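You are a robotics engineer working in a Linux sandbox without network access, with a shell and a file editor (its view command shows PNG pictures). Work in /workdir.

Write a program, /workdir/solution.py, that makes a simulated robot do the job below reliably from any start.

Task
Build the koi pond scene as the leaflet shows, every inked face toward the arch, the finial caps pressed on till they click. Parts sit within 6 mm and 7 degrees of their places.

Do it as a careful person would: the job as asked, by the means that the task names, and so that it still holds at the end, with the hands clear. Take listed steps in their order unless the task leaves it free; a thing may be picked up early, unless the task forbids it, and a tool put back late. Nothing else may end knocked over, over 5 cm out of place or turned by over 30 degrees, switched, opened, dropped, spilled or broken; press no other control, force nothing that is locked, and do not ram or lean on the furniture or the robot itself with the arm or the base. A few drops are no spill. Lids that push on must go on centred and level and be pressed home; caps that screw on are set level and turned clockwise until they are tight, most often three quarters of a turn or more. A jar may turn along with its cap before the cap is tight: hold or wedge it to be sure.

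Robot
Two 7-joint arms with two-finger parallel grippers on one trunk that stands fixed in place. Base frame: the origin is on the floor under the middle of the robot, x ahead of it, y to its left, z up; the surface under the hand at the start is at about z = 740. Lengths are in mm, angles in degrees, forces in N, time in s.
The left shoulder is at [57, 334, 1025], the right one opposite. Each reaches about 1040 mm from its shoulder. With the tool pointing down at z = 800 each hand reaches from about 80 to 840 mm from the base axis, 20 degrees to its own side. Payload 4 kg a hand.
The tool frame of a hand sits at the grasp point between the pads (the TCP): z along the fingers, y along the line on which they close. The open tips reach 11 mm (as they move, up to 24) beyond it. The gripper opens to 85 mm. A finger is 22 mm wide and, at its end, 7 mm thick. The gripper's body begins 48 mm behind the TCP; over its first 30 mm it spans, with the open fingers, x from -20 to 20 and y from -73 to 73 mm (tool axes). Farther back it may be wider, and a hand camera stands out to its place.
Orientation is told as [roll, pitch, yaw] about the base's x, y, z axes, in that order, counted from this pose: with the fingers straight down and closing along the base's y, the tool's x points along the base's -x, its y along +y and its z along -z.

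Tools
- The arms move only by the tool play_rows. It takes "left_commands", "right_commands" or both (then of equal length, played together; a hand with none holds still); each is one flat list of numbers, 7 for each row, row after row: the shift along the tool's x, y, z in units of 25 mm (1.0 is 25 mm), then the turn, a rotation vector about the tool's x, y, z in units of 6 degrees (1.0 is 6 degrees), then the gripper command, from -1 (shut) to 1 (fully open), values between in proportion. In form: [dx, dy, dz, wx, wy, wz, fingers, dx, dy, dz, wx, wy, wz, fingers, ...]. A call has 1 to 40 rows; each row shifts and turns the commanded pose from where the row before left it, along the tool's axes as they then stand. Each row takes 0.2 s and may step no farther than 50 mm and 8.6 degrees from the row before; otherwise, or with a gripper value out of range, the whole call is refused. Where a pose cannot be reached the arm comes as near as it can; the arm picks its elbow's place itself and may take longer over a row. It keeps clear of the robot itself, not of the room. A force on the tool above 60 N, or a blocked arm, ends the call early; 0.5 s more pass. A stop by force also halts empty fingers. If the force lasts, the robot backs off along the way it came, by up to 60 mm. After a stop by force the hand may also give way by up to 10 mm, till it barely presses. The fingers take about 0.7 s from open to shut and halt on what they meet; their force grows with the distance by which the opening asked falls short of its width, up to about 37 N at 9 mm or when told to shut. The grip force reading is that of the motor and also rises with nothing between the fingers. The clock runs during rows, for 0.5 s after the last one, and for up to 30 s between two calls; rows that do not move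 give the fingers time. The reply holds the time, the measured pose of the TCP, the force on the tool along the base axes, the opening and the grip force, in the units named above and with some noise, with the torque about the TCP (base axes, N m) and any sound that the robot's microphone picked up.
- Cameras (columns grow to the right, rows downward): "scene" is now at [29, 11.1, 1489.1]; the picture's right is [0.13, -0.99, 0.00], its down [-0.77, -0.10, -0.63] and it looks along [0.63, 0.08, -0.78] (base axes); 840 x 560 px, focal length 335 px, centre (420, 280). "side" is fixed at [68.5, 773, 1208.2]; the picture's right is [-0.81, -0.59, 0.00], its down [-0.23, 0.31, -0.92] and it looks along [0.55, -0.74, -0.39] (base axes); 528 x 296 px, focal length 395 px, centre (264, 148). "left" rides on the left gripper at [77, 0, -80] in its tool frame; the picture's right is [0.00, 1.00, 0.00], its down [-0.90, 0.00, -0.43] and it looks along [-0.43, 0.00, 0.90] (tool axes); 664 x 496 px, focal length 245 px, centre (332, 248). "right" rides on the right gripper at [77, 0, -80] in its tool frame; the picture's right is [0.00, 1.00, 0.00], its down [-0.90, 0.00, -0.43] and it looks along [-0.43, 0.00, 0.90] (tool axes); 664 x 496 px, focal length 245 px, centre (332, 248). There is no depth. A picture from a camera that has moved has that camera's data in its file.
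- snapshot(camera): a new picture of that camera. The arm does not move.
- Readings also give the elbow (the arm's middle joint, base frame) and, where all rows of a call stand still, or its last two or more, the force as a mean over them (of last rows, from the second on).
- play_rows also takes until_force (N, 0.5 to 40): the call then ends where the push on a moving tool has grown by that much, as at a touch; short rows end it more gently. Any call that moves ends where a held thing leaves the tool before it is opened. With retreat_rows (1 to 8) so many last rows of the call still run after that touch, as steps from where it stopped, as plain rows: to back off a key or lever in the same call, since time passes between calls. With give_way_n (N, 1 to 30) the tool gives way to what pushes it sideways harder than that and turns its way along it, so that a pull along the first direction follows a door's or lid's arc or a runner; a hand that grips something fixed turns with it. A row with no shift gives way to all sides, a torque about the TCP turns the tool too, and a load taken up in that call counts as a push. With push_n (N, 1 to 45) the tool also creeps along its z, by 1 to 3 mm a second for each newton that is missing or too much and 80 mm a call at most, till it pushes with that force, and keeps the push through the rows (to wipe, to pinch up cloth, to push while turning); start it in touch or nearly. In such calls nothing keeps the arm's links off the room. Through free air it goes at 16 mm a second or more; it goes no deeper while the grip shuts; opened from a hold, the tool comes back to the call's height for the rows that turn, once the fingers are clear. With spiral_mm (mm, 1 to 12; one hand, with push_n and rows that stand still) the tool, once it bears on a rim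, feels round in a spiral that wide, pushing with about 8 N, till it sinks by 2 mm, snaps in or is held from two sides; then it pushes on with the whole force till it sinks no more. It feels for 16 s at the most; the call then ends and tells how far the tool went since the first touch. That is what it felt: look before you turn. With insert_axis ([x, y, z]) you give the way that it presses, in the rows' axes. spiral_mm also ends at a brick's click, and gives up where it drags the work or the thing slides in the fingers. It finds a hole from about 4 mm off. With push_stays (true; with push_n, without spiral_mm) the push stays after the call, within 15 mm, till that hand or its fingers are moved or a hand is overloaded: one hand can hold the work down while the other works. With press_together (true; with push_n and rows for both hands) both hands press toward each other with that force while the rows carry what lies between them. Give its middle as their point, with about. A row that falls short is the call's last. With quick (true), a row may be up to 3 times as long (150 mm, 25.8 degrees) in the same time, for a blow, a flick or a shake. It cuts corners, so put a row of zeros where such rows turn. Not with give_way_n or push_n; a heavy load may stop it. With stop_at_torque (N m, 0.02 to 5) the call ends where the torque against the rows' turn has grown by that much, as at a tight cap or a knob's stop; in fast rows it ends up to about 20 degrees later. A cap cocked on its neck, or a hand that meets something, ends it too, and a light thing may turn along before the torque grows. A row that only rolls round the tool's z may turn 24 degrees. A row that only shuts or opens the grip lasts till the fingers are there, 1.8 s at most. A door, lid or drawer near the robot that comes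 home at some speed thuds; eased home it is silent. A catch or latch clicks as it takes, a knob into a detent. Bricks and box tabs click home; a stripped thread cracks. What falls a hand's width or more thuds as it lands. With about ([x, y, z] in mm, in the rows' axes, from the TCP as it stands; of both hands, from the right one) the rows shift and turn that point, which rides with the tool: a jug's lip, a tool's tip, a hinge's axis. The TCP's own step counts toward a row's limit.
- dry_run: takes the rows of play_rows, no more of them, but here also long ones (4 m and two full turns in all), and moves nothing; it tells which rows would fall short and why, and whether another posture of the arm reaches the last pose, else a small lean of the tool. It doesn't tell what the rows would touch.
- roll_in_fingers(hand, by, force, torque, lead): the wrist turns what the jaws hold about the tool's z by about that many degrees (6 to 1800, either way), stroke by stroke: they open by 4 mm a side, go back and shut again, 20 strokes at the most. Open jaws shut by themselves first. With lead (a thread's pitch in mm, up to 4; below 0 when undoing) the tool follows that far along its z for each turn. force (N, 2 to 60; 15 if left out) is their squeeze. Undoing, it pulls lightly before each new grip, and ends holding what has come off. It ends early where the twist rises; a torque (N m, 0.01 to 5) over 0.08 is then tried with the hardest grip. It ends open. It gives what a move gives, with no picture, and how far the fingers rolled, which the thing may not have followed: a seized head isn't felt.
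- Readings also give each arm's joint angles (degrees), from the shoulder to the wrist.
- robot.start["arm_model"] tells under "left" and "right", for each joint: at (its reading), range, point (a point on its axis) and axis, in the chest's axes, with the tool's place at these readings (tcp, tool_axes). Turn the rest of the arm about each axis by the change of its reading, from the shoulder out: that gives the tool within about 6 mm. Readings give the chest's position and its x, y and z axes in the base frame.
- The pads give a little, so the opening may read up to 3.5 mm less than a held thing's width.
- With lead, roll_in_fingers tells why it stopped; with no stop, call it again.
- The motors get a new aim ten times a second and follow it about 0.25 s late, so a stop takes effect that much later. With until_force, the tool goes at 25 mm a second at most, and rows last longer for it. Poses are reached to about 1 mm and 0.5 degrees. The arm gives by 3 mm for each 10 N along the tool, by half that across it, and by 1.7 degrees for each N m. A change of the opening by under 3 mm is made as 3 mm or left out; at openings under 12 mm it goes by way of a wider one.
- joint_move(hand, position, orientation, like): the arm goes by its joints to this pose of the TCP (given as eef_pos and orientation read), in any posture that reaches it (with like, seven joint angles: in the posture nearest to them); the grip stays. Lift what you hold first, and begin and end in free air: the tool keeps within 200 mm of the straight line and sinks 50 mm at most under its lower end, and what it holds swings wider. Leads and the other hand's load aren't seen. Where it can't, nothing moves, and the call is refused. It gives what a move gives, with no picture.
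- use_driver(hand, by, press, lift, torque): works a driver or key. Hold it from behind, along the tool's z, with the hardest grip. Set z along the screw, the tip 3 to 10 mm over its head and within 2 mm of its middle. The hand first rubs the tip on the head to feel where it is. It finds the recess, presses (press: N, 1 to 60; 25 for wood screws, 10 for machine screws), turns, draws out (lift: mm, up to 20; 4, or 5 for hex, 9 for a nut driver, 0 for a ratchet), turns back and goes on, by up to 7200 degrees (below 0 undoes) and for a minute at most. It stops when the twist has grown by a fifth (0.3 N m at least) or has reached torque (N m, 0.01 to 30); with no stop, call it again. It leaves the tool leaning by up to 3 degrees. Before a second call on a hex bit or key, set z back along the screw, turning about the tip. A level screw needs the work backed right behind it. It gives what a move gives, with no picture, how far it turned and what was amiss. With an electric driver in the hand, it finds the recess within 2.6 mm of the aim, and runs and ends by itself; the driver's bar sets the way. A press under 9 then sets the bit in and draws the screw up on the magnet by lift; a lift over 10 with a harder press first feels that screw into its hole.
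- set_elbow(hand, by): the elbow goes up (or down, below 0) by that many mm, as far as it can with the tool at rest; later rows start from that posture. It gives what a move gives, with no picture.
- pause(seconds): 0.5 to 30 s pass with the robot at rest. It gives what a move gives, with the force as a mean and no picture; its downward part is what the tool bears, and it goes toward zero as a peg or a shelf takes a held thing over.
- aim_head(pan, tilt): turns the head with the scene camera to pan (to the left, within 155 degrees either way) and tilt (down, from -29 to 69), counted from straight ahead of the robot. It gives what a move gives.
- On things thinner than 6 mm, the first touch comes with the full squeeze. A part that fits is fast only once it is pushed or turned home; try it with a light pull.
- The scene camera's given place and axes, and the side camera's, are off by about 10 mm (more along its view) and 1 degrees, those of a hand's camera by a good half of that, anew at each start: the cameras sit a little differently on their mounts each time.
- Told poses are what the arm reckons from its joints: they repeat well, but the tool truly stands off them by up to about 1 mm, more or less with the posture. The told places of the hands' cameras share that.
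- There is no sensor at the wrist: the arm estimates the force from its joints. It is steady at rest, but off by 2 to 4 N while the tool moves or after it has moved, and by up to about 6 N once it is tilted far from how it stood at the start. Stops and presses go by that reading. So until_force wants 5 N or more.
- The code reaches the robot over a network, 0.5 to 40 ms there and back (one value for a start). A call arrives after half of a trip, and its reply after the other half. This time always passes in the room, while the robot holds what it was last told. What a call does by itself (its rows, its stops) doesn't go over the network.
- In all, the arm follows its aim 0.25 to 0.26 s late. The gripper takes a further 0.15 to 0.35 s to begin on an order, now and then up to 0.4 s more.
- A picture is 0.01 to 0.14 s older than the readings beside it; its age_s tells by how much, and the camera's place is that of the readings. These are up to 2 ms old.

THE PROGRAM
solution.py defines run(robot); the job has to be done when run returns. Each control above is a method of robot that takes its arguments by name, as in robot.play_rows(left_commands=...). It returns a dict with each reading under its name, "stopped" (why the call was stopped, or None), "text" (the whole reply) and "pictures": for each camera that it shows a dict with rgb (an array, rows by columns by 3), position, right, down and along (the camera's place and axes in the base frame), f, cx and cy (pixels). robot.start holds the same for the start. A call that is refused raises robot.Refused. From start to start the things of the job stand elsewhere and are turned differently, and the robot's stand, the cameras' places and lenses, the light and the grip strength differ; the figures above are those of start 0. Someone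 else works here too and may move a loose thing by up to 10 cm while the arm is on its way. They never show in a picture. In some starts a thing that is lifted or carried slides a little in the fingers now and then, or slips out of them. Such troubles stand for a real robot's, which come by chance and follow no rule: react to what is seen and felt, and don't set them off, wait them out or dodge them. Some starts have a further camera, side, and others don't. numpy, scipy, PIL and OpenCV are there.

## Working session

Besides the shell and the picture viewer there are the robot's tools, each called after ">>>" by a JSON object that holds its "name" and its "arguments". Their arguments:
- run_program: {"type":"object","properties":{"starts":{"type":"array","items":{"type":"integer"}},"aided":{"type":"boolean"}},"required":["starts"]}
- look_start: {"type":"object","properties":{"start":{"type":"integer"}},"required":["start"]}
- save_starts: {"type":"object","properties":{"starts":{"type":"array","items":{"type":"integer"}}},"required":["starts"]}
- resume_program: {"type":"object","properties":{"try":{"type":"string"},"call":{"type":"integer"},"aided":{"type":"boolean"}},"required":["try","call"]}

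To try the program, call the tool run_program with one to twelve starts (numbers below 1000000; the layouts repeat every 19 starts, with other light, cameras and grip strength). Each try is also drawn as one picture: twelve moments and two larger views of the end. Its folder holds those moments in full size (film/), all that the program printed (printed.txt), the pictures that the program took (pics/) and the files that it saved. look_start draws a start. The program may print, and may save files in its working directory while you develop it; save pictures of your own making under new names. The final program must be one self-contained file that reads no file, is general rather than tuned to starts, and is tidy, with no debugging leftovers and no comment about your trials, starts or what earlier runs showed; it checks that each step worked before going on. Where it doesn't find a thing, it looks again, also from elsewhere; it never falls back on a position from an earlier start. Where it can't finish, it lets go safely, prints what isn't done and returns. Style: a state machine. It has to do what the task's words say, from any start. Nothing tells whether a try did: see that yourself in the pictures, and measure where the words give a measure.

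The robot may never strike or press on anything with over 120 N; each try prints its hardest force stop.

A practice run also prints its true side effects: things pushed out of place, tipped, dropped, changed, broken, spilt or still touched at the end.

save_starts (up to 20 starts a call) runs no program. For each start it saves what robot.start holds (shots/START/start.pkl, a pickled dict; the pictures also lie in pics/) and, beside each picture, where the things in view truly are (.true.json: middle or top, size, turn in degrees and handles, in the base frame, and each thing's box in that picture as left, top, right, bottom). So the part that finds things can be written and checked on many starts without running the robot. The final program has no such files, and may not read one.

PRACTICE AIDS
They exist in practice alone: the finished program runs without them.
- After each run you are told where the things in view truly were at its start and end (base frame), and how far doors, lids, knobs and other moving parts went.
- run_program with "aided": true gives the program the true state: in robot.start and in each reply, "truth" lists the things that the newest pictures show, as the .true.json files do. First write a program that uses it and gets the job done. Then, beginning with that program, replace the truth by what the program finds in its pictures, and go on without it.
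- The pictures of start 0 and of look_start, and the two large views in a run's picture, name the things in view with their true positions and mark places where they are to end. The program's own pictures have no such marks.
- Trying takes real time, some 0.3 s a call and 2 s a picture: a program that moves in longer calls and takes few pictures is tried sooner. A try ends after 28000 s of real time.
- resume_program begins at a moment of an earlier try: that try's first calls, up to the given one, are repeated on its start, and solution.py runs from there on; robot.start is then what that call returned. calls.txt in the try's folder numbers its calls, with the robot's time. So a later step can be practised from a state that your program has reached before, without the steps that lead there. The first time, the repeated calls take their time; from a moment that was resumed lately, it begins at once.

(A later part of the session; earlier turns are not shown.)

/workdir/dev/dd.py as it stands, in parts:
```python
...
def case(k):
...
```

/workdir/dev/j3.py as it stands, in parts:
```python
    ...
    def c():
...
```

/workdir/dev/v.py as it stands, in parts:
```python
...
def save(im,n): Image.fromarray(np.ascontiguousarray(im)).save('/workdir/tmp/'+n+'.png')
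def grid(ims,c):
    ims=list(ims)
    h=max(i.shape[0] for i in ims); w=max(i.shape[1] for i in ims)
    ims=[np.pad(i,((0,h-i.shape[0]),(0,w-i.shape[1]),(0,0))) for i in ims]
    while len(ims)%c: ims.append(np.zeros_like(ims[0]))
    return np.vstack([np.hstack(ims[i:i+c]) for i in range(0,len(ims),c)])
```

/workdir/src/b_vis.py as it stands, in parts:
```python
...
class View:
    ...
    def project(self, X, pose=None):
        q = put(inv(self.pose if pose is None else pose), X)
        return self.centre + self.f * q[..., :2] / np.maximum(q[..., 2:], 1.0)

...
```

```bash
cd /workdir; cat src/f_job.py
```

```text
# ---------------------------------------------------------------- the job

FOUND = 0.42                                  # the score from which a match counts
ON_GROUND = np.array([3, 3, 0, 0, 0, 3])      # how a lying thing may move
HOVER = 14.0                                  # how high a part waits over its hole
SLOT_TRIES = [(0, 0), (1.4, 0), (-1.4, 0), (0, 1.4), (0, -1.4), (2.8, 0), (-2.8, 0)]
PEG_TRIES = [(0, 0), (-3, 0), (3, 0), (0, 3), (0, -3), (-6, 0), (-3, 3), (-3, -3), (3, 3), (3, -3), (-9, 0), (6, 0)]


def middle(part, pose):
    return put(pose, (part.model.low + part.model.high) / 2)


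class Job:
    """The state machine: each state is a method that returns the next state."""

    def __init__(self, robot):
        self.rig = Rig(robot)
        self.scene = Scene(self.rig)
        self.pilot = Pilot(self.scene)
        self.tracker = self.rig.tracker
        self.part = self.arm = self.grasp = self.about = self.view = None
        self.failures = dict.fromkeys(self.scene.parts, 0)
        self.misses = self.clicks = 0

    def run(self):
        state = self.find_base
        while state:
            try:
                state = state()
            except (Trouble, self.rig.robot.Refused) as trouble:
                state = self.recover(trouble)

    # ---- getting to know the table

    def find_base(self):
        for arm in self.rig.arms:
            arm.grip(OPEN)
            home = self.pilot.lay_by(arm)
            arm.swing(home, arm.posture(home, EASY)[0])
        for arm, x, y in [(self.rig.right, 560, 0), (self.rig.left, 520, 150), (self.rig.right, 450, -200), (self.rig.left, 650, 250)]:
            view = self.pilot.watch(arm, (x, y, 760), (430, 65, 0))
            rough = view and find_base(view, 765)
            if rough is not None:
                self.tracker.place_base(rough)
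                self.tracker.update(arm, view)
                if self.tracker.agrees:
                    return self.survey
            self.tracker.placed = False
            self.pilot.park(arm)
        raise Trouble('the base is not to be seen')

    def survey(self):
        """Each hand calibrates itself on the base and finds the parts in the rack on its side."""
        for arm in self.rig.right, self.rig.left:
            for spot in (280, 62, 0), (290, 45, -50 * arm.side):
                self.pilot.watch(arm, self.scene.base[:3, 3], spot)
            self.scan_rack(arm)
            for spot in (230, 30, -15 * arm.side), (250, 35, 20 * arm.side):
                self.pilot.watch(arm, self.scene.base[:3, 3], spot)
            for y, lean in (40, 50), (0, 15):
                if self.pilot.reach(arm, [self.scene.base @ pinch(y * arm.side, 110, lean, arm.side)], OPEN):
                    arm.look()
            self.pilot.park(arm)
        return self.choose

    def scan_rack(self, arm):
        parts = [part for part in self.scene.parts if isinstance(part, Cutout) and part.side == arm.side and not part.seated]
        for x, y, spot in (-10, 250, (330, 45, 0)), (20, 250, (300, 35, 20)), (-50, 250, (300, 55, -20)), (0, 300, (420, 50, 0)):
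            view = self.pilot.watch(arm, put(self.scene.base, (x, y * arm.side, 35)), spot)
            for part in parts[::-1] if view else ():
                if part.seen is None:
                    part.seen = self.find_standing(view, part, arm.side)
            if all(part.seen is not None for part in parts):
                break
        found = [part for part in parts if part.seen is not None]
        for first, second in itertools.combinations(found, 2):
            if first.model is second.model and first.seen[1, 3] > second.seen[1, 3]:
                first.seen, second.seen = second.seen, first.seen     # the outer twin goes to the far seat
        if found:
            self.scene.outline_rack(found)

    def find_standing(self, view, part, side):
        """Where a part stands in the rack on one side of the base, or None."""
        taken = cKDTree([pose[:3, 3] for _, pose in self.scene.known()] or [(0, 0, 0)])
        batches = [self.scene.base @ twist(mesh(x + span(-45, 45, 2.5), side * (y + span(-45, 45, 2.5)), -RACK, 0, 0, 0))
                   for x in (-160, -70, 20, 110) for y in (175, 265, 355)]
        batches = [poses[taken.query(poses[:, :3, 3])[0] > 25] for poses in batches]
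        pose, score = part.shown.match([view], batches, np.array([3, 3, 0, 0, 0, 0]), self.scene.sight(part, self.scene.top - RACK))
        return pose if score > FOUND else None

    def find_again(self, views, part, reach):
        """Looks for a part within some mm of where it was last seen; True if it is there."""
        steps = span(-reach, reach, 1.5)
        if part.rests:
            free = np.abs(np.r_[(3, 3, 2 * (len(views) > 1)) @ part.seen[:3, :3], 3 * part.seen[2, :3]])
            wide = 500 / norm(part.model.high - part.model.low)
            batches = [twist(mesh(steps, steps, 0, 0, 0, 0)) @ frame(part.seen[:3, 3], turn((0, 0, yaw)) @ part.seen[:3, :3]) for yaw in (0, -wide, wide)]
            batches += [poses @ part.flip for poses in batches if part.flip is not None]
            floor = -np.inf
        else:
            free, floor = np.array([3, 3, 0, 0, 0, 0.3]), self.scene.top - RACK
            batches = [part.seen @ twist(mesh(steps, steps, floor - part.seen[2, 3], 0, 0, 0))]
        pose, score = part.shown.match(views, batches, free, self.scene.sight(part, floor))
        if score > FOUND:
            part.seen = pose
        return score > FOUND

    def find_lying(self, view, part):
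        """The places where things like the part lie on the ground."""
        xs, ys = span(-330, 300, 2), span(-520, 520, 2)
        hidden, found = self.scene.sight(part), []
        for rest in part.rests:
            size = np.ptp(put(rest, part.model.cloud), axis=0)
            X = put(self.scene.base, mesh(xs, ys, size[2] / 2 - BASE_SIZE[2]))
            mask = likeness(view.colours(X.reshape(len(xs), len(ys), 3)), part.shown.ink) > 0.3
            mask[mask] = ~hidden(view, X[mask.ravel()])
            count, labels = cv2.connectedComponents(cv2.morphologyEx(np.uint8(mask), cv2.MORPH_CLOSE, np.ones((3, 3))))
            for k in np.flatnonzero(np.abs(np.log(4 * np.bincount(labels.ravel()) / size[:2].prod())) < 1.2):
                blob = X[labels.ravel() == k]
                axis = np.linalg.svd(blob - blob.mean(0), full_matrices=False)[2][0]
                long = size[1] > 3 * size[0]
                yaws = np.degrees(np.arctan(-axis[0] / axis[1])) + span(-4, 4, 1) if long else span(0, 345, 15)
                steps = twist(mesh(span(-10, 10, 2), span(-10, 10, 2) * (3 if long else 1), 0, 0, 0, 0))
                batches = [frame((*blob.mean(0)[:2], self.scene.ground), turn((0, 0, yaw))) @ steps @ rest for yaw in yaws]
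                found.append(part.shown.match([view], batches, np.abs(np.r_[ON_GROUND[:3] @ rest[:3, :3], ON_GROUND[3:] @ rest[:3, :3]]), hidden))
        return [pose for pose, score in sorted(found, key=lambda match: -match[1]) if score > FOUND]

    # ---- one part after the other

    def choose(self):
        self.part = next((part for part in self.scene.parts if not part.seated and self.failures[part] < 4), None)
        if self.part is None:
            return self.finish
        return self.locate if self.part.seen is not None else self.search

    def search(self):
        """Looks for the part from more and more places."""
        part = self.part
        if not part.rests:
            self.scan_rack(self.rig.left if part.side > 0 else self.rig.right)
        for x, y, spot in [(-150, -120, (330, 65, 0)), (130, -250, (300, 70, 0)), (-150, 150, (330, 65, 0)), (-120, -380, (330, 70, 0)),
                           (0, -130, (260, 80, 0)), (0, 140, (260, 80, 0)), (50, -420, (330, 70, 0)), (0, 400, (330, 70, 0))]:
            if part.seen is not None:
                break
            arm = self.rig.left if y > 0 else self.rig.right
            self.make_room(arm, looking(put(self.scene.base, (x, y, -BASE_SIZE[2])), *spot))
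            view = self.pilot.watch(arm, put(self.scene.base, (x, y, -BASE_SIZE[2])), spot)
            for other in self.scene.parts if view else ():
                if other.rests and self.scene.pose(other) is None:
                    other.seen = next(iter(self.find_lying(view, other)), None)
        if part.seen is None:
            self.failures[part] += 1
            raise Trouble(f'the {part.name} is not to be seen')
        return self.locate

    def make_room(self, arm, *poses):
        """Parks the other hand if it is in the way of a hand at these poses."""
        other = self.rig.other(arm)
        theirs = cKDTree(np.vstack([put(other.pose, box_cloud(box, 20.0)) for box in hand_boxes(other.opening)]))
        mine = np.vstack([box_cloud(box, 20.0) for box in hand_boxes(30)])
        if min(theirs.query(put(T, mine))[0].min() for T in poses) < 35:
            self.pilot.park(other)

    def locate(self):
        """Takes a close look at the part."""
        part = self.part
        point = middle(part, part.seen)
        arm = self.rig.left if put(inv(self.scene.base), point)[1] > 60 else self.rig.right
        spot = (np.clip(norm(part.model.high - part.model.low) + 130, 180, 260), 55, 0) if part.rests else (220, 45, 0)
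        for variant in (0, 0, 0), (30, 10, -25 * arm.side):
            self.make_room(arm, looking(point, *spot))
            self.view = self.pilot.watch(arm, point, np.add(spot, variant), part)
            if self.view and self.find_again([self.view], part, 10):
                return self.plan
        part.seen = None
        return self.search

    def plan(self):
        """Chooses the hand, the grasp and the turn at the seat that leave the most room."""
        part, options = self.part, []
        for arm in self.rig.arms:
            open_gap, shut_gap = (Clearance(self.scene, arm, part.width + extra, part, other_hand=False) for extra in (part.spare, 9))
            for rank, grasp in enumerate(part.grasps(arm)):
                pick = part.seen @ grasp
                slack, room = min(arm.slack(pick), arm.slack(shift(z=35) @ pick)), open_gap(pick)
                for about in part.turns if slack > 0 and room > 0.5 else ():
                    place = self.scene.base @ part.seat @ spin(z=about) @ shift(z=5) @ grasp
                    least = min(slack, arm.slack(place), arm.slack(shift(z=part.depth + 15) @ place))
                    if least > 0 and shut_gap(place) > -2:
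                        options.append((min(room, 6) + min(shut_gap(place), 7) + min(least, 30) / 6 - 0.12 * rank - abs(about + 75 * arm.side) / 25, arm, grasp, about, pick, place))
        ranked = []
        for value, arm, grasp, about, pick, place in sorted(options, key=lambda option: -option[0])[:40]:
            postures = [arm.best_posture(T) for T in (pick, place)]
            if min(ease for _, ease in postures) > 2:
                ranked.append((value + sum(min(ease, 30) / 10 - 0.02 * norm((q - EASY)[4:6]) for q, ease in postures), arm, grasp, about))
        if not ranked:
            raise Trouble(f'there is no way to hold the {part.name}')
        _, self.arm, self.grasp, self.about = max(ranked, key=lambda option: option[0])
        return self.pick

    @property
    def seat(self):
        return self.scene.base @ self.part.seat @ spin(z=self.about)

    def pick(self):
        part, arm = self.part, self.arm
        self.make_room(arm, part.seen @ self.grasp, shift(z=60) @ part.seen @ self.grasp)
        opening, height = part.width + part.spare, 60 if part.rests else 22
        if not self.pilot.travel(arm, [shift(z=height) @ part.seen @ self.grasp], opening, then=[part.seen @ self.grasp]):
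            raise Trouble(f'the {part.name} is out of reach')
        if abs(arm.opening - opening) > 2:
            arm.grip(opening)
        if part.rests:
            view = arm.look()
            if not self.find_again([view], part, 6):
                return self.locate
            self.find_again([view, self.view], part, 1.5)
            arm.go(shift(z=22) @ part.seen @ self.grasp, step=12)
        if not arm.steer(part.seen @ self.grasp, step=5, until_force=12):
            raise Trouble(f'the fingers met something at the {part.name}')
        arm.grip(0)
        if not max(part.width - 4, 1) < arm.opening < part.width + 2.5:
            arm.grip(opening)
            raise Trouble(f'the fingers missed the {part.name}')
        self.scene.held, self.scene.holder, self.scene.grasp, self.misses = part, arm, self.grasp, 0
        if not arm.go(shift(z=TAB + 8) @ arm.pose, step=6):
            self.scene.check_hold()
            raise Trouble(f'the {part.name} did not come up')
        return self.carry

    def over_seat(self, height, offset=(0, 0)):
        """The tool's pose with the part's lower end that high over its hole."""
        return self.seat @ shift(*offset, self.part.depth + height) @ self.scene.grasp

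    @property
    def height(self):
        """How far the held part is above its seat."""
        return (inv(self.seat) @ self.scene.pose(self.part))[2, 3]

    def carry(self):
        if not self.part.spots:
            self.pilot.park(self.rig.other(self.arm))
        self.make_room(self.arm, self.over_seat(12), self.over_seat(80), between(self.arm.pose, self.over_seat(80), 0.7))
        if not self.pilot.travel(self.arm, [self.over_seat(HOVER)], then=[self.over_seat(-self.part.depth)]):
            raise Trouble(f'there is no way to the seat of the {self.part.name}')
        return self.feel if isinstance(self.part, Cap) else self.align

    def observe(self, spots):
        """Pictures of the part and its seat from the free hand."""
        observer = self.rig.other(self.arm)
        point = put(self.seat, (0, 0, np.clip(self.part.model.high[2] / 3, 10, 25)))
        views = [view for view in (self.pilot.watch(observer, point, spot, self.part) for spot in spots) if view]
        if not views:
            raise Trouble('the free hand cannot see the seat')
        return views

    def gauge(self, views):
        """Measures how the part sits in the fingers."""
        part, tool = self.part, self.arm.pose
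        pad = shift(z=TIP - 8)
        step = np.clip(200 / norm(part.model.high - part.model.low), 1, 5)
        for far, wide in (4.5, 3 * step), (18, 24):
            slides = span(-far, far, 1.5 if far < 5 else 2)
            batches = [tool @ pad @ twist(mesh(slides, 0, slides, 0, roll, 0)) @ inv(self.scene.grasp @ pad) for roll in span(-wide, wide, step)]
            pose, score = part.model.match(views, batches, part.play, self.scene.sight(part, self.scene.top))
            if score > FOUND + (0.1 if far < 5 else 0):
                self.scene.grasp = inv(pose) @ tool
                return
        raise Trouble(f'the {part.name} is not seen in the fingers')

    def align(self):
        self.scene.check_hold()
        self.tracker.loosen(0.4, 0.15)
        own = self.arm.look()
        self.gauge(self.observe(self.part.spots) + [own] * isinstance(self.part, Beam))
        return self.insert

    def lower(self, offset, start, end):
        """Comes down over the seat till the part touches something or is at the end height; gives its height."""
        arm, depth = self.arm, self.part.depth
        arm.steer(self.over_seat(start + 2, offset), step=4, angle=2)
        for _ in range(4):
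            miss = put(self.seat, (*offset, 0)) - put(self.scene.pose(self.part), (0, 0, min(self.part.model.low[2], 0)))
            if norm(miss[:2]) < 0.55:
                break
            arm.steer(shift(*0.75 * miss[:2], (depth + start - self.height) / 2) @ arm.pose)
        arm.steer(shift(z=end - self.height) @ arm.pose, step=2, until_force=6)
        self.scene.check_hold()
        return self.height

    def lift(self):
        self.arm.steer(shift(z=self.part.depth + HOVER - self.height) @ self.arm.pose, step=4)

    def insert(self):
        part = self.part
        if self.lower(SLOT_TRIES[self.misses % len(SLOT_TRIES)], 3, 0.8) < part.depth - 5:
            if not isinstance(part, Post):
                self.gauge([self.rig.other(self.arm).look()])
            ends = put(inv(self.seat) @ self.scene.pose(part), mesh(0, (part.model.low[1], part.model.high[1]), 0))
            if ends[:, 2].max() < part.depth - 5:
                return self.release
        self.misses += 1
        self.lift()
        if self.misses > 12:
            raise Trouble(f'the {part.name} does not go in')
        return self.align

    def feel(self):
        """Finds the peg by touch: a cap sinks much deeper where it slips over it."""
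        self.arm.look()
        self.clicks, heights = self.rig.clicks, []
        for offset in PEG_TRIES:
            heights.append(self.lower(offset, 10, -1))
            best = int(np.argmin(heights))
            if heights[best] < max(*heights, self.part.depth + 1.5) - 3.5:
                if best < len(heights) - 1:
                    self.lift()
                    self.lower(PEG_TRIES[best], 10, -1)
                return self.press
            self.lift()
        raise Trouble(f'the {self.part.name} does not find its peg')

    def press(self):
        for force in (24, 32, 40):
            if self.rig.clicks == self.clicks:
                self.arm.steer(shift(z=-force) @ self.arm.pose, step=1.5, until_force=force)
        if self.rig.clicks == self.clicks:
            self.lift()
            raise Trouble(f'the {self.part.name} does not click')
        self.arm.steer(self.arm.pose)
        return self.release

    def release(self):
        part, arm = self.part, self.arm
        arm.grip(max(12, part.width + 9))
        self.scene.held = self.scene.holder = None
        part.seated = True
        self.tracker.filled.add(part.hole)
        arm.go(shift(z=25) @ arm.pose, step=8)
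        return self.check

    def find_seated(self, view, part):
        """Where a picture shows the part at its seat, or None."""
        seat, hidden = self.scene.base @ part.seat, self.scene.sight(part, self.scene.top)
        low, high = (part.model.match([view], [seat @ twist(mesh(0, span(-3, 3, 1.5), heights, 0, 0, 0))], part.play, hidden)
                     for heights in (0, span(4, 14, 2)))
        pose, score = high if high[1] > low[1] + 0.15 else low
        return pose if score > FOUND else None

    def check(self):
        """Makes sure that the part stands in its seat; one that stands too high is set in again."""
        part, observer = self.part, self.rig.other(self.arm) if self.part.spots else self.arm
        pose = self.find_seated(observer.look(), part)
        for spot in (240, 40, 25 * observer.side), (240, 25, -20 * observer.side):
            if pose is None:
                view = self.pilot.watch(observer, middle(part, self.seat), spot, part)
                pose = view and self.find_seated(view, part)
        if pose is None:
            print(f'The {part.name} is not to be seen in its seat.')
        elif pose[2, 3] > self.seat[2, 3] + 4:
            part.seated, part.seen = False, pose
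            raise Trouble(f'the {part.name} stands too high')
        return self.choose

    # ---- trouble and the end

    def recover(self, trouble):
        print(trouble)
        if self.part is None:
            return None
        self.failures[self.part] += 1
        if self.scene.held is not None:
            return self.carry if self.failures[self.part] < 4 else None
        if self.part.fell is not None:
            self.failures[self.part] = 9
        return self.choose

    def finish(self):
        self.part = None
        for arm in self.rig.arms:
            self.pilot.park(arm)
        missing = [part.name for part in self.scene.parts if not part.seated]
        print('Not done: ' + ', '.join(missing) if missing else 'The scene is built.')


def run(robot):
    Job(robot).run()
```

```bash
cd /workdir; cat dev/dd.py dev/rec.py dev/mk.py dev/j3.py dev/v.py dev/ed.py; cat dev/fake.py
```

```text
from logv import *; from v import *
import types, time
ns={}; exec(compile(source(),'sol','exec'),ns); g=types.SimpleNamespace(**ns); globals().update({k:v for k,v in ns.items() if k[0]!='_' and k not in ('run','main','setup','source','note')})
ORDER=[p.name for p in kit()]
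FILES=sorted(glob.glob('/workdir/runs/*/drop_*.pkl'),key=lambda f:(f.split('/')[3],ORDER.index(f.split('drop_')[1][:-4].replace('_',' ').rstrip('0123456789'))))
ST=pickle.load(open('/workdir/shots/0/start.pkl','rb'))
def case(k):
    d=pickle.load(open(FILES[k],'rb')); job=Job(types.SimpleNamespace(start=ST,c=0,t=0,n=0)); B=d['base']; job.tracker.place_base(np.r_[B[:3,3],turn_of(B)[2]])
    ns['_J'][0]=job; ns['_LOG'][0]=io.StringIO()
    for p,(a,b) in zip(job.scene.parts,d['parts']): p.seen,p.seated=a,b
    job.scene.racks=d['racks']; views=[]
    for w in d['views']:
        v=View.__new__(View); vars(v).update(w); views.append(v)
    job.part=job.scene.parts[ORDER.index(d['part'])]; job.part.fell=d['fell']
    return job,job.part,views


# ---- development recorder
import pickle as _pk, time as _tm, sys as _sys, traceback as _tb
np.set_printoptions(precision=2, suppress=True, linewidth=200)
class Rec:
    def __init__(s, robot):
        s.r = robot; s.start = robot.start; s.Refused = robot.Refused; s.f = open('log.pkl', 'wb'); s.n = 0; s.t = 0; s.c = 0
        _pk.dump(('start', {}, {k: v for k, v in robot.start.items() if k != 'pictures'}), s.f)
    def __getattr__(s, name):
        def f(**kw):
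            s.c += 1
            try: r = getattr(s.r, name)(**kw)
            except s.r.Refused as e:
                _pk.dump((name, kw, str(e)), s.f); raise
            s.t = r.get('time_s', s.t); q = dict(r)
            if name == 'snapshot':
                s.n += 1
                q['pictures'] = {c: {**p, 'rgb': cv2.imencode('.png', np.asarray(p['rgb']))[1]} for c, p in r['pictures'].items()}
            _pk.dump((name, kw, q), s.f); s.f.flush()
            return r
        return f
_LOG = [None]; _J = [None]; _MATCHES = []; _T0 = _tm.time()
def note(*a):
    r = _J[0].rig.robot
    print('%4d %6.1f' % (r.c, r.t), *a, file=_LOG[0]); _LOG[0].flush()
def rel(T):
    D = inv(_J[0].scene.base) @ T; return np.r_[D[:3, 3], turn_of(D)]
def _hook(cls, name, after=None, before=None):
    f = getattr(cls, name)
    def g(self, *a, **k):
        if before: before(self, *a, **k)
        r = f(self, *a, **k)
        if after: after(self, r, *a, **k)
        return r
    g.__name__ = name; setattr(cls, name, g)
def _m(self, r, views, *a, **k):
    J = _J[0]; n = ([p.name for p in J.scene.parts if self in (p.model, p.shown)] + ['peg'])[0].split('left ')[-1]
    _MATCHES.append((J.rig.robot.n, self, views, r[0], r[1], a[-1], n)); note('    match', n, len(views), '%.2f' % r[1], rel(r[0]))
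    if len(_MATCHES) > 3 and not _KEEP: del _MATCHES[0]
_KEEP = False
def _look(self, r):
    t = self.rig.tracker; r.n = self.rig.robot.n
    note('  look', self.name, '#%d' % r.n, t.support, t.expected, t.x[38:], 'err', put(self.error, self.told[:3, 3]) - self.told[:3, 3], 'q', self.read('joint angles').round().astype(int))
def _call(self, r, tool, **k):
    t = r['text']; snd = [l for l in t.split('\n') if 'sound' in l.lower() or 'heard' in l.lower() or 'click' in l.lower() or 'thud' in l.lower()]
    h = k.get('hand') or ('left' if 'left_commands' in k else 'right')
    if r['stopped'] or snd or tool == 'joint_move' or 'push_n' in k or 'until_force' in k:
        note('   ', tool, h, {a: b for a, b in k.items() if 'commands' not in a and a not in ('position', 'orientation', 'like', 'hand')}, str(r['stopped'])[:90], snd, 'F', r[h + '_wrist_force'], 'op', r[h + '_opening'], 'z', r[h + '_eef_pos'][2], 'q', np.round(r[h + '_joint angles']).astype(int))
def _grip(self, r, w):
    if w < 80: note('    grip', self.name, w, self.opening, self.read('grasp_force'))
def _state(n):
    def b(self, *a):
        x = ''
        if self.scene.held is not None and self.about is not None:
            D = inv(self.seat) @ self.scene.pose(self.part); x = np.r_[D[:3, 3], turn_of(D)]
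        note(n.upper(), self.part.name if self.part else '', *a, x, 'real %d' % (_tm.time() - _T0))
    _hook(Job, n, before=b)
def _plan(self, r):
    if r == self.pick: note('  plan', self.arm.name, 'about', self.about, 'grasp', self.grasp[:3, 3], self.grasp[:3, 2], self.grasp[:3, 0])
def _gauge(self, r, *a, **k):
    D = inv(self.scene.grasp @ inv(self.grasp)); E = inv(self.seat) @ self.scene.pose(self.part)
    note('  gauge slide', np.r_[D[:3, 3], turn_of(D)], 'at', np.r_[E[:3, 3], turn_of(E)])
def _route(self, r, arm, goal, *a, **k):
    if r is None: note('    no route', arm.name, rel(goal)[:3] if arm.rig.tracker.placed else '', 'slack %.0f' % arm.slack(goal))
_hook(Model, 'match', _m); _hook(Arm, 'look', _look); _hook(Rig, 'call', _call); _hook(Arm, 'grip', _grip); _hook(Job, 'plan', _plan); _hook(Job, 'gauge', _gauge); _hook(Pilot, 'route', _route)
for _n in 'find_base survey search locate pick carry align insert release feel recover finish check inspect press fetch set_down hand_over'.split():
    if hasattr(Job, _n): _state(_n)
def _ckpt(self):
    r = self.rig.robot; t = self.tracker; P = self.scene.parts
    d = dict(tr={k: v for k, v in vars(t).items() if k != 'hidden'}, parts=[(p.seen, p.seated) for p in P], racks=self.scene.racks,
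             arms=[(a.aim, a.width) for a in self.rig.arms], start={k: v for k, v in r.start.items() if k != 'pictures'}, state={k: v for k, v in self.rig.state.items() if k != 'pictures'},
             part=P.index(self.part) if self.part else None, arm=self.arm and self.arm.name, grasp=self.grasp, about=self.about, held=self.scene.held is not None, sgrasp=self.scene.grasp)
    _pk.dump(d, open('ck%d.pkl' % r.c, 'wb'))
for _n in 'choose carry align feel'.split():
    if hasattr(Job, _n): _hook(Job, _n, before=_ckpt)
RESUME = None
def _restore(robot):
    import glob
    d = _pk.load(open(glob.glob('/workdir/runs/%s/ck%d.pkl' % RESUME)[0], 'rb'))
    r = Rec(robot); r.start = {**d['start'], **d['state']}; r.c = RESUME[1]; r.f.seek(0); r.f.truncate(); _pk.dump(('start', {}, r.start), r.f)
    job = Job(r); vars(job.tracker).update(d['tr']); job.scene.racks = d['racks']
    for p, (a, b) in zip(job.scene.parts, d['parts']): p.seen, p.seated = a, b
    for a, (aim, w) in zip(job.rig.arms, d['arms']): a.aim, a.width = aim, w
    job.part = None if d['part'] is None else job.scene.parts[d['part']]; job.arm = d['arm'] and getattr(job.rig, d['arm']); job.grasp, job.about = d['grasp'], d['about']
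    if d['held']: job.scene.held, job.scene.holder, job.scene.grasp = job.part, job.arm, d['sgrasp']
    return job
def setup(job): pass
def run(robot):
    _LOG[0] = open('notes.txt', 'w'); job = _J[0] = _restore(robot) if RESUME else Job(Rec(robot)); setup(job)
    try: main(job)
    except Exception: _tb.print_exc(file=_LOG[0]); _LOG[0].flush(); print(_tb.format_exc()[-600:])
def main(job): job.run()
import sys; sys.path.insert(0,'/workdir/dev')
from logv import source
s=source(sys.argv[1] if len(sys.argv)>1 else None); compile(s,'s','exec'); open('/workdir/solution.py','w').write(s)
DROP={'left reed':.75,'blue wave':.45,'white koi':.55,'yellow koi':.5,'green wave':.8,'left lily':.35,'pebbles':.3,'left post':.45}
DROP2={'right reed':.3,'sky':.5,'orange koi':.6,'teal wave':.65,'red koi':.8,'right lily':.7,'right post':.8}
def setup(job):
    carry=job.carry; insert=job.insert
    def shots(part,p):
        arm=job.arm; sets=[]
        a=job.rig.right if (inv(job.scene.base)@np.r_[p,1])[1]<40 else job.rig.left
        job.pilot.park(job.rig.other(a))
        for spot in (290,70,0),(290,55,-55),(290,55,55),(280,35,0):
            v=job.pilot.watch(a,np.r_[p[:2],job.scene.top]+(25,0,0),spot)
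            if v: sets.append(dict(vars(v)))
        _pk.dump(dict(views=sets,part=part.name,fell=p,base=job.scene.base,parts=[(q.seen,q.seated) for q in job.scene.parts],racks=job.scene.racks),open('drop_%s.pkl'%part.name.replace(' ','_'),'wb'))
        job.failures[part]=9
        return job.choose
    def drop():
        part=job.part; p=middle(part,job.scene.pose(part)); job.arm.grip(part.width+12); job.scene.held=job.scene.holder=part.seen=None
        job.arm.go(shift(z=40)@job.arm.pose,step=15)
        return shots(part,p)
    def c():
        D=DROP if job.scene.base[0,3]<540 else DROP2
        if job.part.name not in D: return carry()
        job.make_room(job.arm, job.over_seat(12), job.over_seat(80))
        path=job.pilot.route(job.arm,job.over_seat(HOVER),job.arm.opening)
        if path is None: return drop()
        A=job.arm.pose; L=[apart(a,b)[0] for a,b in zip([A]+path,path)]; s=D[job.part.name]*sum(L)
        for T,l in zip(path,L):
            if s<l:
                rows=job.arm.rows(job.arm.aim,[inv(job.arm.error)@between(A,T,s/l)],30,8)
                for r in rows[-2:]: r[6]=-.6
                job.arm.play(rows); job.arm.aim=job.arm.told; return drop()
            job.arm.go(T,step=30); s-=l; A=T
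    job.carry=c
    job.insert=lambda: drop() if job.misses>3 else insert()
    rec=job.recover
    def r(t):
        if job.part and job.part.fell is not None and job.failures[job.part]<9: print('NATURAL',t); return shots(job.part,job.part.fell)
        return rec(t)
    job.recover=r
    for p in job.scene.parts[15:]: job.failures[p]=9
import pickle, numpy as np, cv2, sys, json
from PIL import Image
def load(p):
    d=pickle.load(open(p,'rb')); return list(d['pictures'].values())[0]
def loadpng(p):
    d=json.load(open(p[:-4]+'.json')); d={k:(np.array(v) if isinstance(v,list) else v) for k,v in d.items()}
    d['rgb']=np.array(Image.open(p).convert('RGB')); return d
def up(im,s): return cv2.resize(im,None,fx=s,fy=s,interpolation=cv2.INTER_CUBIC)
def save(im,n): Image.fromarray(np.ascontiguousarray(im)).save('/workdir/tmp/'+n+'.png')
def grid(ims,c):
    ims=list(ims)
    h=max(i.shape[0] for i in ims); w=max(i.shape[1] for i in ims)
    ims=[np.pad(i,((0,h-i.shape[0]),(0,w-i.shape[1]),(0,0))) for i in ims]
    while len(ims)%c: ims.append(np.zeros_like(ims[0]))
    return np.vstack([np.hstack(ims[i:i+c]) for i in range(0,len(ims),c)])
def sub(f,a,b,c=1):
    f='/workdir/'+f; s=open(f).read(); assert s.count(a)>=1,(f,a); open(f,'w').write(s.replace(a,b) if c==0 else s.replace(a,b,c))
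"""kinematic stand-in: python fake.py start [seed]"""
import sys, pickle, types, time
from logv import *
OFF=[(0,0),(-50,-50),(0,-100),(0,50),(-100,-100),(-50,-100),(0,-100),(0,-100),(-50,0),(50,-50),(50,-100),(-100,0),(-150,-50),(-50,0),(-100,0),(-50,50),(-50,0),(-100,-150),(0,50)]
RACKPOS={'left reed':(85,-335),'right reed':(85,-175),'sky':(85,255),'blue wave':(25,255),'teal wave':(-35,255),'green wave':(-95,255),'pebbles':(-155,255),'white koi':(10,-165),'yellow koi':(10,-250),'orange koi':(10,-335),'red koi':(-65,-335),'left lily':(-65,-250),'right lily':(-65,-170),'left post':(85,-282),'right post':(85,-228)}
def play(s,seed=0,job=None,caps=None,only=None,prep=None):
    ns={}; d='/workdir/tmp/f%d_%d'%(s,seed); os.makedirs(d,exist_ok=True); os.chdir(d)
    exec(compile(source(job).replace("def _ckpt(self):","def _ckpt(self):\n    return"),'sol','exec'),ns); g=types.SimpleNamespace(**ns); rng=np.random.default_rng(seed*100+s)
    put,shift,spin,inv,frame,norm=g.put,g.shift,g.spin,g.inv,g.frame,g.norm
    st=pickle.load(open('/workdir/shots/%d/start.pkl'%s,'rb')); B=shift(615+OFF[s][0],100+OFF[s][1],769)
    body=g.Rig(types.SimpleNamespace(start=st)); kit=g.kit(); T={}
    for p in kit:
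        if p.name in RACKPOS: T[p.name]=B@shift(*RACKPOS[p.name],-3)
    T['beam']=B@shift(-150-10*rng.random(),rng.uniform(-20,20),-20)@spin(z=rng.choice([0,0,-15,20]))
    for k,n in enumerate(('left cap','right cap')):
        while True:
            c=caps[k] if caps else (rng.uniform(-180,-95),rng.uniform(-340,-150),rng.uniform(0,360)) if k==0 or rng.random()<.75 else (rng.uniform(120,200),rng.uniform(-320,-215),rng.uniform(0,360))
            T[n]=B@shift(*c[:2],-20)@spin(z=c[2])@kit[-1].rests[0]; X=put(inv(B)@T[n],kit[-1].model.cloud)
            if caps or ((X[:,0].max()<-85.5 or X[:,0].min()>105.5) and (k==0 or norm((T[n]-T['left cap'])[:3,3])>38)): break
    models={p.name:p.model for p in kit}
    class Fake:
        class Refused(Exception): pass
        def __init__(f):
            f.start=st; f.t=0; f.q={a.name:a.read('joint angles') for a in body.arms}; f.T={a.name:a.chain(f.q[a.name])[0] for a in body.arms}; f.op={'left':85.,'right':85.}; f.held={}; f.hard=[]
            f.start={**st,**f.reply()}
        def reply(f,text='',stopped=None):
            r={'time_s':f.t,'text':text,'stopped':stopped,'chest position':st['chest position'],'chest axes':st['chest axes']}
            for n in f.q:
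                r.update({n+'_eef_pos':f.T[n][:3,3].round(2),n+'_orientation':g.Rotation.from_matrix((f.T[n]@g.DOWN)[:3,:3]).as_euler('xyz',degrees=True),n+'_joint angles':f.q[n],n+'_opening':round(f.op[n],1),n+'_wrist_force':np.zeros(3),n+'_grasp_force':0})
            return r
        def step(f,n,q,goal):
            a=getattr(body,n); low,high=a.model['range'].T
            for k in range(25):
                tool,points,axes=a.chain(q); miss=np.r_[goal[:3,3]-tool[:3,3],5*g.turn_of(goal@inv(tool))]
                if norm(miss)<.1: return q,True
                J=np.vstack([np.radians(np.cross(axes,tool[:3,3]-points)).T,5*axes.T]); w=np.clip(np.minimum(q-low,high-q)/25,.02,1)
                undo=w[:,None]*J.T@inv(J*w@J.T+.02*np.eye(6)); ease=(np.clip(low+25-q,0,None)-np.clip(q-high+25,0,None))*.1*(k==0); s=undo@miss+ease-undo@J@ease
                q=np.clip(q+s/max(1,np.abs(s).max()/10),low,high)
            return q,norm(miss)<3
        def meets(f,n,q):
            def bones(n,q):
                tool,P,_=getattr(body,n).chain(q); W=put(tool,(0,0,-309)); E=P[3]; return np.vstack([np.linspace(E,W,9),np.linspace(W,put(tool,(0,0,-110)),5)])
            o='left' if n=='right' else 'right'; return g.cKDTree(bones(o,f.q[o])).query(bones(n,q))[0].min()<112
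        def rows(f,kw):
            n='left' if 'left_commands' in kw else 'right'; return n,np.reshape(kw[n+'_commands'],(-1,7))
        def dry_run(f,**kw):
            n,rows=f.rows(kw); q,A=f.q[n],f.T[n]
            if len(rows)>40: raise f.Refused('long')
            for r in rows:
                Z=A@g.twist(np.r_[r[:3]*25,r[3:6]*6]); m=int(max(norm(r[:3])*25/40,norm(r[3:6])*6/8))+1
                for t in np.arange(1,m+1)/m:
                    q,ok=f.step(n,q,g.between(A,Z,t))
                    if not ok or f.meets(n,q): return f.reply('would fall short')
                A=Z
            return f.reply('ok')
        def play_rows(f,until_force=None,**kw):
            n,rows=f.rows(kw); A=f.T[n]; text=''; f.t+=.5
            assert len(rows)<=40 and norm(rows[:,:3],axis=1).max()<=2 and norm(rows[:,3:6],axis=1).max()*6<=8.6
            for r in rows:
                A=A@g.twist(np.r_[r[:3]*25,r[3:6]*6]); f.t+=.2
                if n in f.held and 'cap' in f.held[n][0] and until_force and r[:3]@A[2,:3]<0:
                    P=inv(B)@A@f.held[n][1]
                    if P[2,2]>.99 and 110<P[2,3]<133: 
                        text='heard: snap' if until_force>15 else ''; return f.reply(text,'force')
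                q,ok=f.step(n,f.q[n],A); f.q[n]=q; f.T[n]=getattr(body,n).chain(q)[0] if not ok else A
                if not ok: return f.reply('short','short')
                w=(r[6]+1)*42.5
                if n in f.held:
                    T[f.held[n][0]]=f.T[n]@f.held[n][1]
                    if w>f.op[n]:
                        name=f.held.pop(n)[0]; P=inv(B)@T[name]
                        if 'cap' in name and P[2,3]<20: T[name]=shift(z=-10.3-P[2,3])@T[name]
                    else: continue
                if w<f.op[n]:
                    for name,m in models.items():
                        X=put(inv(f.T[n])@T[name],m.cloud); X=X[(abs(X[:,0])<11)&(X[:,2]<24)&(X[:,2]>-14)&(abs(X[:,1])<f.op[n]/2)]
                        if len(X) and np.ptp(X[:,1])>w: w=np.ptp(X[:,1]); f.held[n]=(name,inv(f.T[n])@T[name]); break
                f.op[n]=w
            return f.reply(text)
        def joint_move(f,hand,position,orientation,like):
            goal=frame(position,g.Rotation.from_euler('xyz',orientation,degrees=True).as_matrix())@g.DOWN; q,e=getattr(body,hand).posture(goal,np.array(like))
            if e<0 or f.meets(hand,q): raise f.Refused('no')
            f.q[hand],f.T[hand]=q,goal; f.t+=8
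            if hand in f.held: T[f.held[hand][0]]=goal@f.held[hand][1]
            return f.reply()
        def pause(f,seconds): f.t+=seconds+.5; return f.reply()
        def snapshot(f,camera):
            C=f.T[camera]@g.CAMERA; return {**f.reply(),'pictures':{camera:dict(rgb=np.zeros((496,664,3),np.uint8),position=C[:3,3],right=C[:3,0],down=C[:3,1],along=C[:3,2],f=245.,cx=332,cy=248)}}
    F=Fake()
    def update(self,arm,view):
        self.support=self.expected=100; self.x[38:]=np.r_[B[:3,3],0]
    g.Tracker.update=update; ns['find_base']=lambda v,t:np.r_[B[:3,3],0]
    def seen(model,view,P,hid):
        n=len(model.outline(view,P,hid)[0]); return .8 if n>.3*len(model.contour(put(inv(P),view.eye))[0]) else .1
    def names(model): return [p.name for p in ns['_J'][0].scene.parts if model in (p.model,p.shown)]
    def match(self,views,batches,free,hid):
        C=np.vstack(batches); N=names(self)
        if not N: return (B@shift(150,0,-24)@spin(y=29),.8)
        d=[norm(C[:,:3,3]-T[n][:3,3],axis=1).min() for n in N]; P=T[N[int(np.argmin(d))]]; return (P,seen(self,views[0],P,hid)) if min(d)<8 else (C[0],0.)
    g.Model.match=match; ns['_hook'](g.Model,'match',ns['_m'])
    def lying(self,view,part):
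        hid=self.scene.sight(part); return [T[n] for n in names(part.model) if (inv(B)@T[n])[2,3]<0 and abs(T[n][2,2])<2 and (n not in RACKPOS or abs(T[n][2,2])<.5) and seen(part.shown,view,T[n],hid)>.5 and all(norm((T[n]-P)[:3,3])>5 for _,P in self.scene.known(part))]
    g.Job.find_lying=lying
    class R:
        def __init__(r,f): r.f=io.BytesIO(); r.start=f.start; r.Refused=f.Refused; r.n=r.c=r.t=0
        def __getattr__(r,name):
            def call(**kw): r.c+=1; x=getattr(F,name)(**kw); r.t=F.t; r.n+=name=='snapshot'; return x
            return call
    ns['Rec']=R
    if only:
        def setup(job):
            for k,p in enumerate(job.scene.parts):
                if k not in only and k<max(only): p.seated=True; T[p.name]=B@p.seat
                elif k not in only: job.failures[p]=9
            for side in 1,-1: job.scene.racks.append(put(B,g.box_cloud(np.array([(-85,-360,-20),(105,-145,-3.)] if side<0 else [(-175,175,-20),(105,335,-3.)]),6.)))
        ns['setup']=setup
    if prep: prep(ns,T,B,F)
    out=io.StringIO(); t0=time.time()
    with contextlib.redirect_stdout(out): ns['run'](F)
    N=open('notes.txt').read()
    print(s,seed,'t %.0f'%F.t,'real %.0f'%(time.time()-t0),'swings',N.count('joint_move'),'noroute',N.count('no route'),'|',out.getvalue().replace('\n',' | ')[:700],flush=True)
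    return ns
if __name__=='__main__':
    for s in eval(sys.argv[1]+','): play(s,int(sys.argv[2]) if len(sys.argv)>2 else 0,only=eval(sys.argv[3]) if len(sys.argv)>3 else None)
```

View /workdir/start0/pics/000_scene.png

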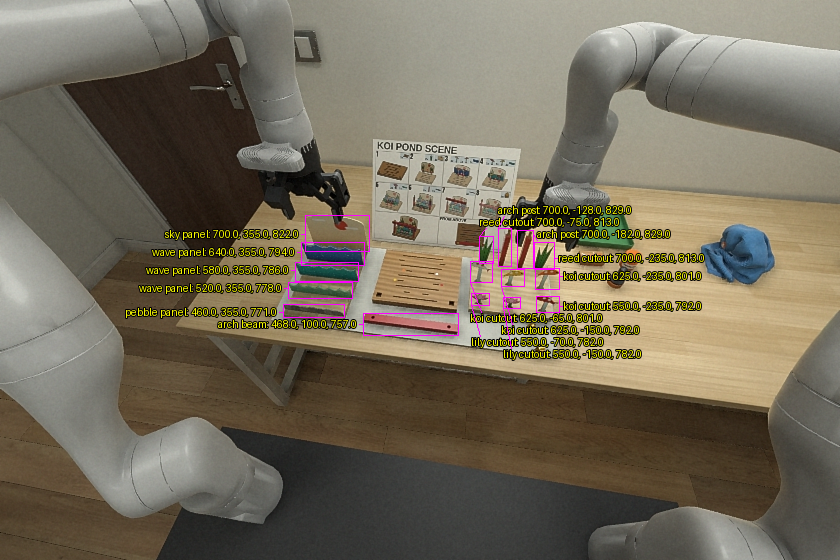

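```bash
cd /workdir; python dev/mk.py; grep -n "" runs/017_start2/notes.txt | sed -n 1,400p | awk '$2>=60 && $2<=100' | cut -c1-190 | head -60; cat runs/017_start2/printed.txt; cat runs/017_start4/printed.txt
```

```text
34:  62   65.1   look left #14 283 300 [614.89   0.45 768.61   0.05] err [ 0.32 -0.75  0.53] q [ 29  49 -42  86  68  69  65]
35:  66   69.8   look left #15 262 262 [614.75   0.86 768.35   0.08] err [0.69 0.16 0.81] q [-27  71 -71  80  20  46  68]
36:  70   72.7   look left #16 292 293 [614.73   0.94 768.31   0.08] err [ 0.44 -0.03  0.54] q [  4  57 -50  61  30  68  46]
37:  72   76.2 LOCATE left reed  real 110
38:  76   79.9   look right #17 221 250 [614.74   0.93 768.33   0.09] err [0.19 1.14 0.9 ] q [-16  46 -58  90  60  57 120]
39:  76   79.9     match reed 1 0.63 [  83.51 -174.84   -3.      0.      0.      0.11]
40:  76   79.9 RECOVER left reed there is no way to hold the left reed  real 116
41:  76   79.9 LOCATE left reed  real 116
42:  80   83.0   look right #18 201 219 [614.74   0.86 768.32   0.1 ] err [0.14 1.1  1.03] q [-14  48 -59  86  60  59 121]
43:  80   83.0     match reed 1 0.64 [  83.56 -174.71   -3.      0.      0.      0.09]
44:  80   83.0 RECOVER left reed there is no way to hold the left reed  real 121
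45:  80   83.0 LOCATE left reed  real 121
46:  82   84.2   look right #19 201 219 [614.73   0.85 768.34   0.1 ] err [0.11 1.09 1.08] q [-14  48 -59  86  60  59 121]
47:  82   84.2     match reed 1 0.65 [  83.57 -174.68   -3.      0.      0.      0.07]
48:  82   84.2 RECOVER left reed there is no way to hold the left reed  real 123
49:  82   84.2 LOCATE left reed  real 123
50:  84   85.4   look right #20 202 219 [614.74   0.84 768.33   0.1 ] err [0.12 1.07 1.07] q [-14  48 -59  86  60  59 121]
51:  84   85.4     match reed 1 0.64 [  83.68 -174.73   -3.      0.      0.      0.12]
52:  84   85.4 RECOVER left reed there is no way to hold the left reed  real 126
53:  84   85.4 LOCATE right reed  real 126
54:  86   86.6   look right #21 201 219 [614.75   0.82 768.32   0.11] err [0.13 1.05 1.07] q [-14  48 -59  86  60  59 121]
55:  86   86.6     match reed 1 0.65 [  86.76 -175.17   -3.      0.      0.     -0.09]
56:  86   86.6   plan right about 0 grasp [ 0.   -1.67 85.94] [ 0.    0.07 -1.  ] [-0.    1.    0.07]
57:  86   86.6 PICK right reed  real 128
58:  91   94.4     play_rows right {'until_force': 12} None [] F [-0.5, 0.2, 0.1] op 19.6 z 850.0 q [ -2  64 -43  48  35  77  61]
59:  92   96.0     grip right 0 2.9 27.3
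60:  96  100.8     grip right 15.0 14.1 0.0
there is no way to hold the left reed
there is no way to hold the left reed
there is no way to hold the left reed
there is no way to hold the left reed
NATURAL the left lily slipped out
Not done: left reed, right reed, sky, orange koi, teal wave, yellow koi, red koi, green wave, left lily, right lily, right post, beam, left cap, right cap
the right lily is not seen in the fingers
Not done: left reed, blue wave, white koi, teal wave, yellow koi, green wave, left lily, pebbles, left post, right post, beam, left cap, right cap
```

```bash
cd /workdir/dev; cat > t13.py <<'E'
from dd import *
ims=[]
for k in range(int(sys.argv[1]),int(sys.argv[2])):
    job,part,views=case(k); v=views[0]; c=v.project(np.r_[part.fell[:2],job.scene.top]).astype(int)
    im=np.pad(np.uint8(v.rgb),((200,200),(200,200),(0,0)))[c[1]+200-120:c[1]+200+100,c[0]+200-130:c[0]+200+130]
    im=up(im,1.5); cv2.putText(im,'%d %s %d'%(k,part.name,len(views)),(4,14),0,.5,(255,255,0),1); cv2.circle(im,(195,180),3,(255,0,255),1); ims.append(im)
save(grid(ims,4),'a')
E
python t13.py 0 20
```

```text
(no output)
```

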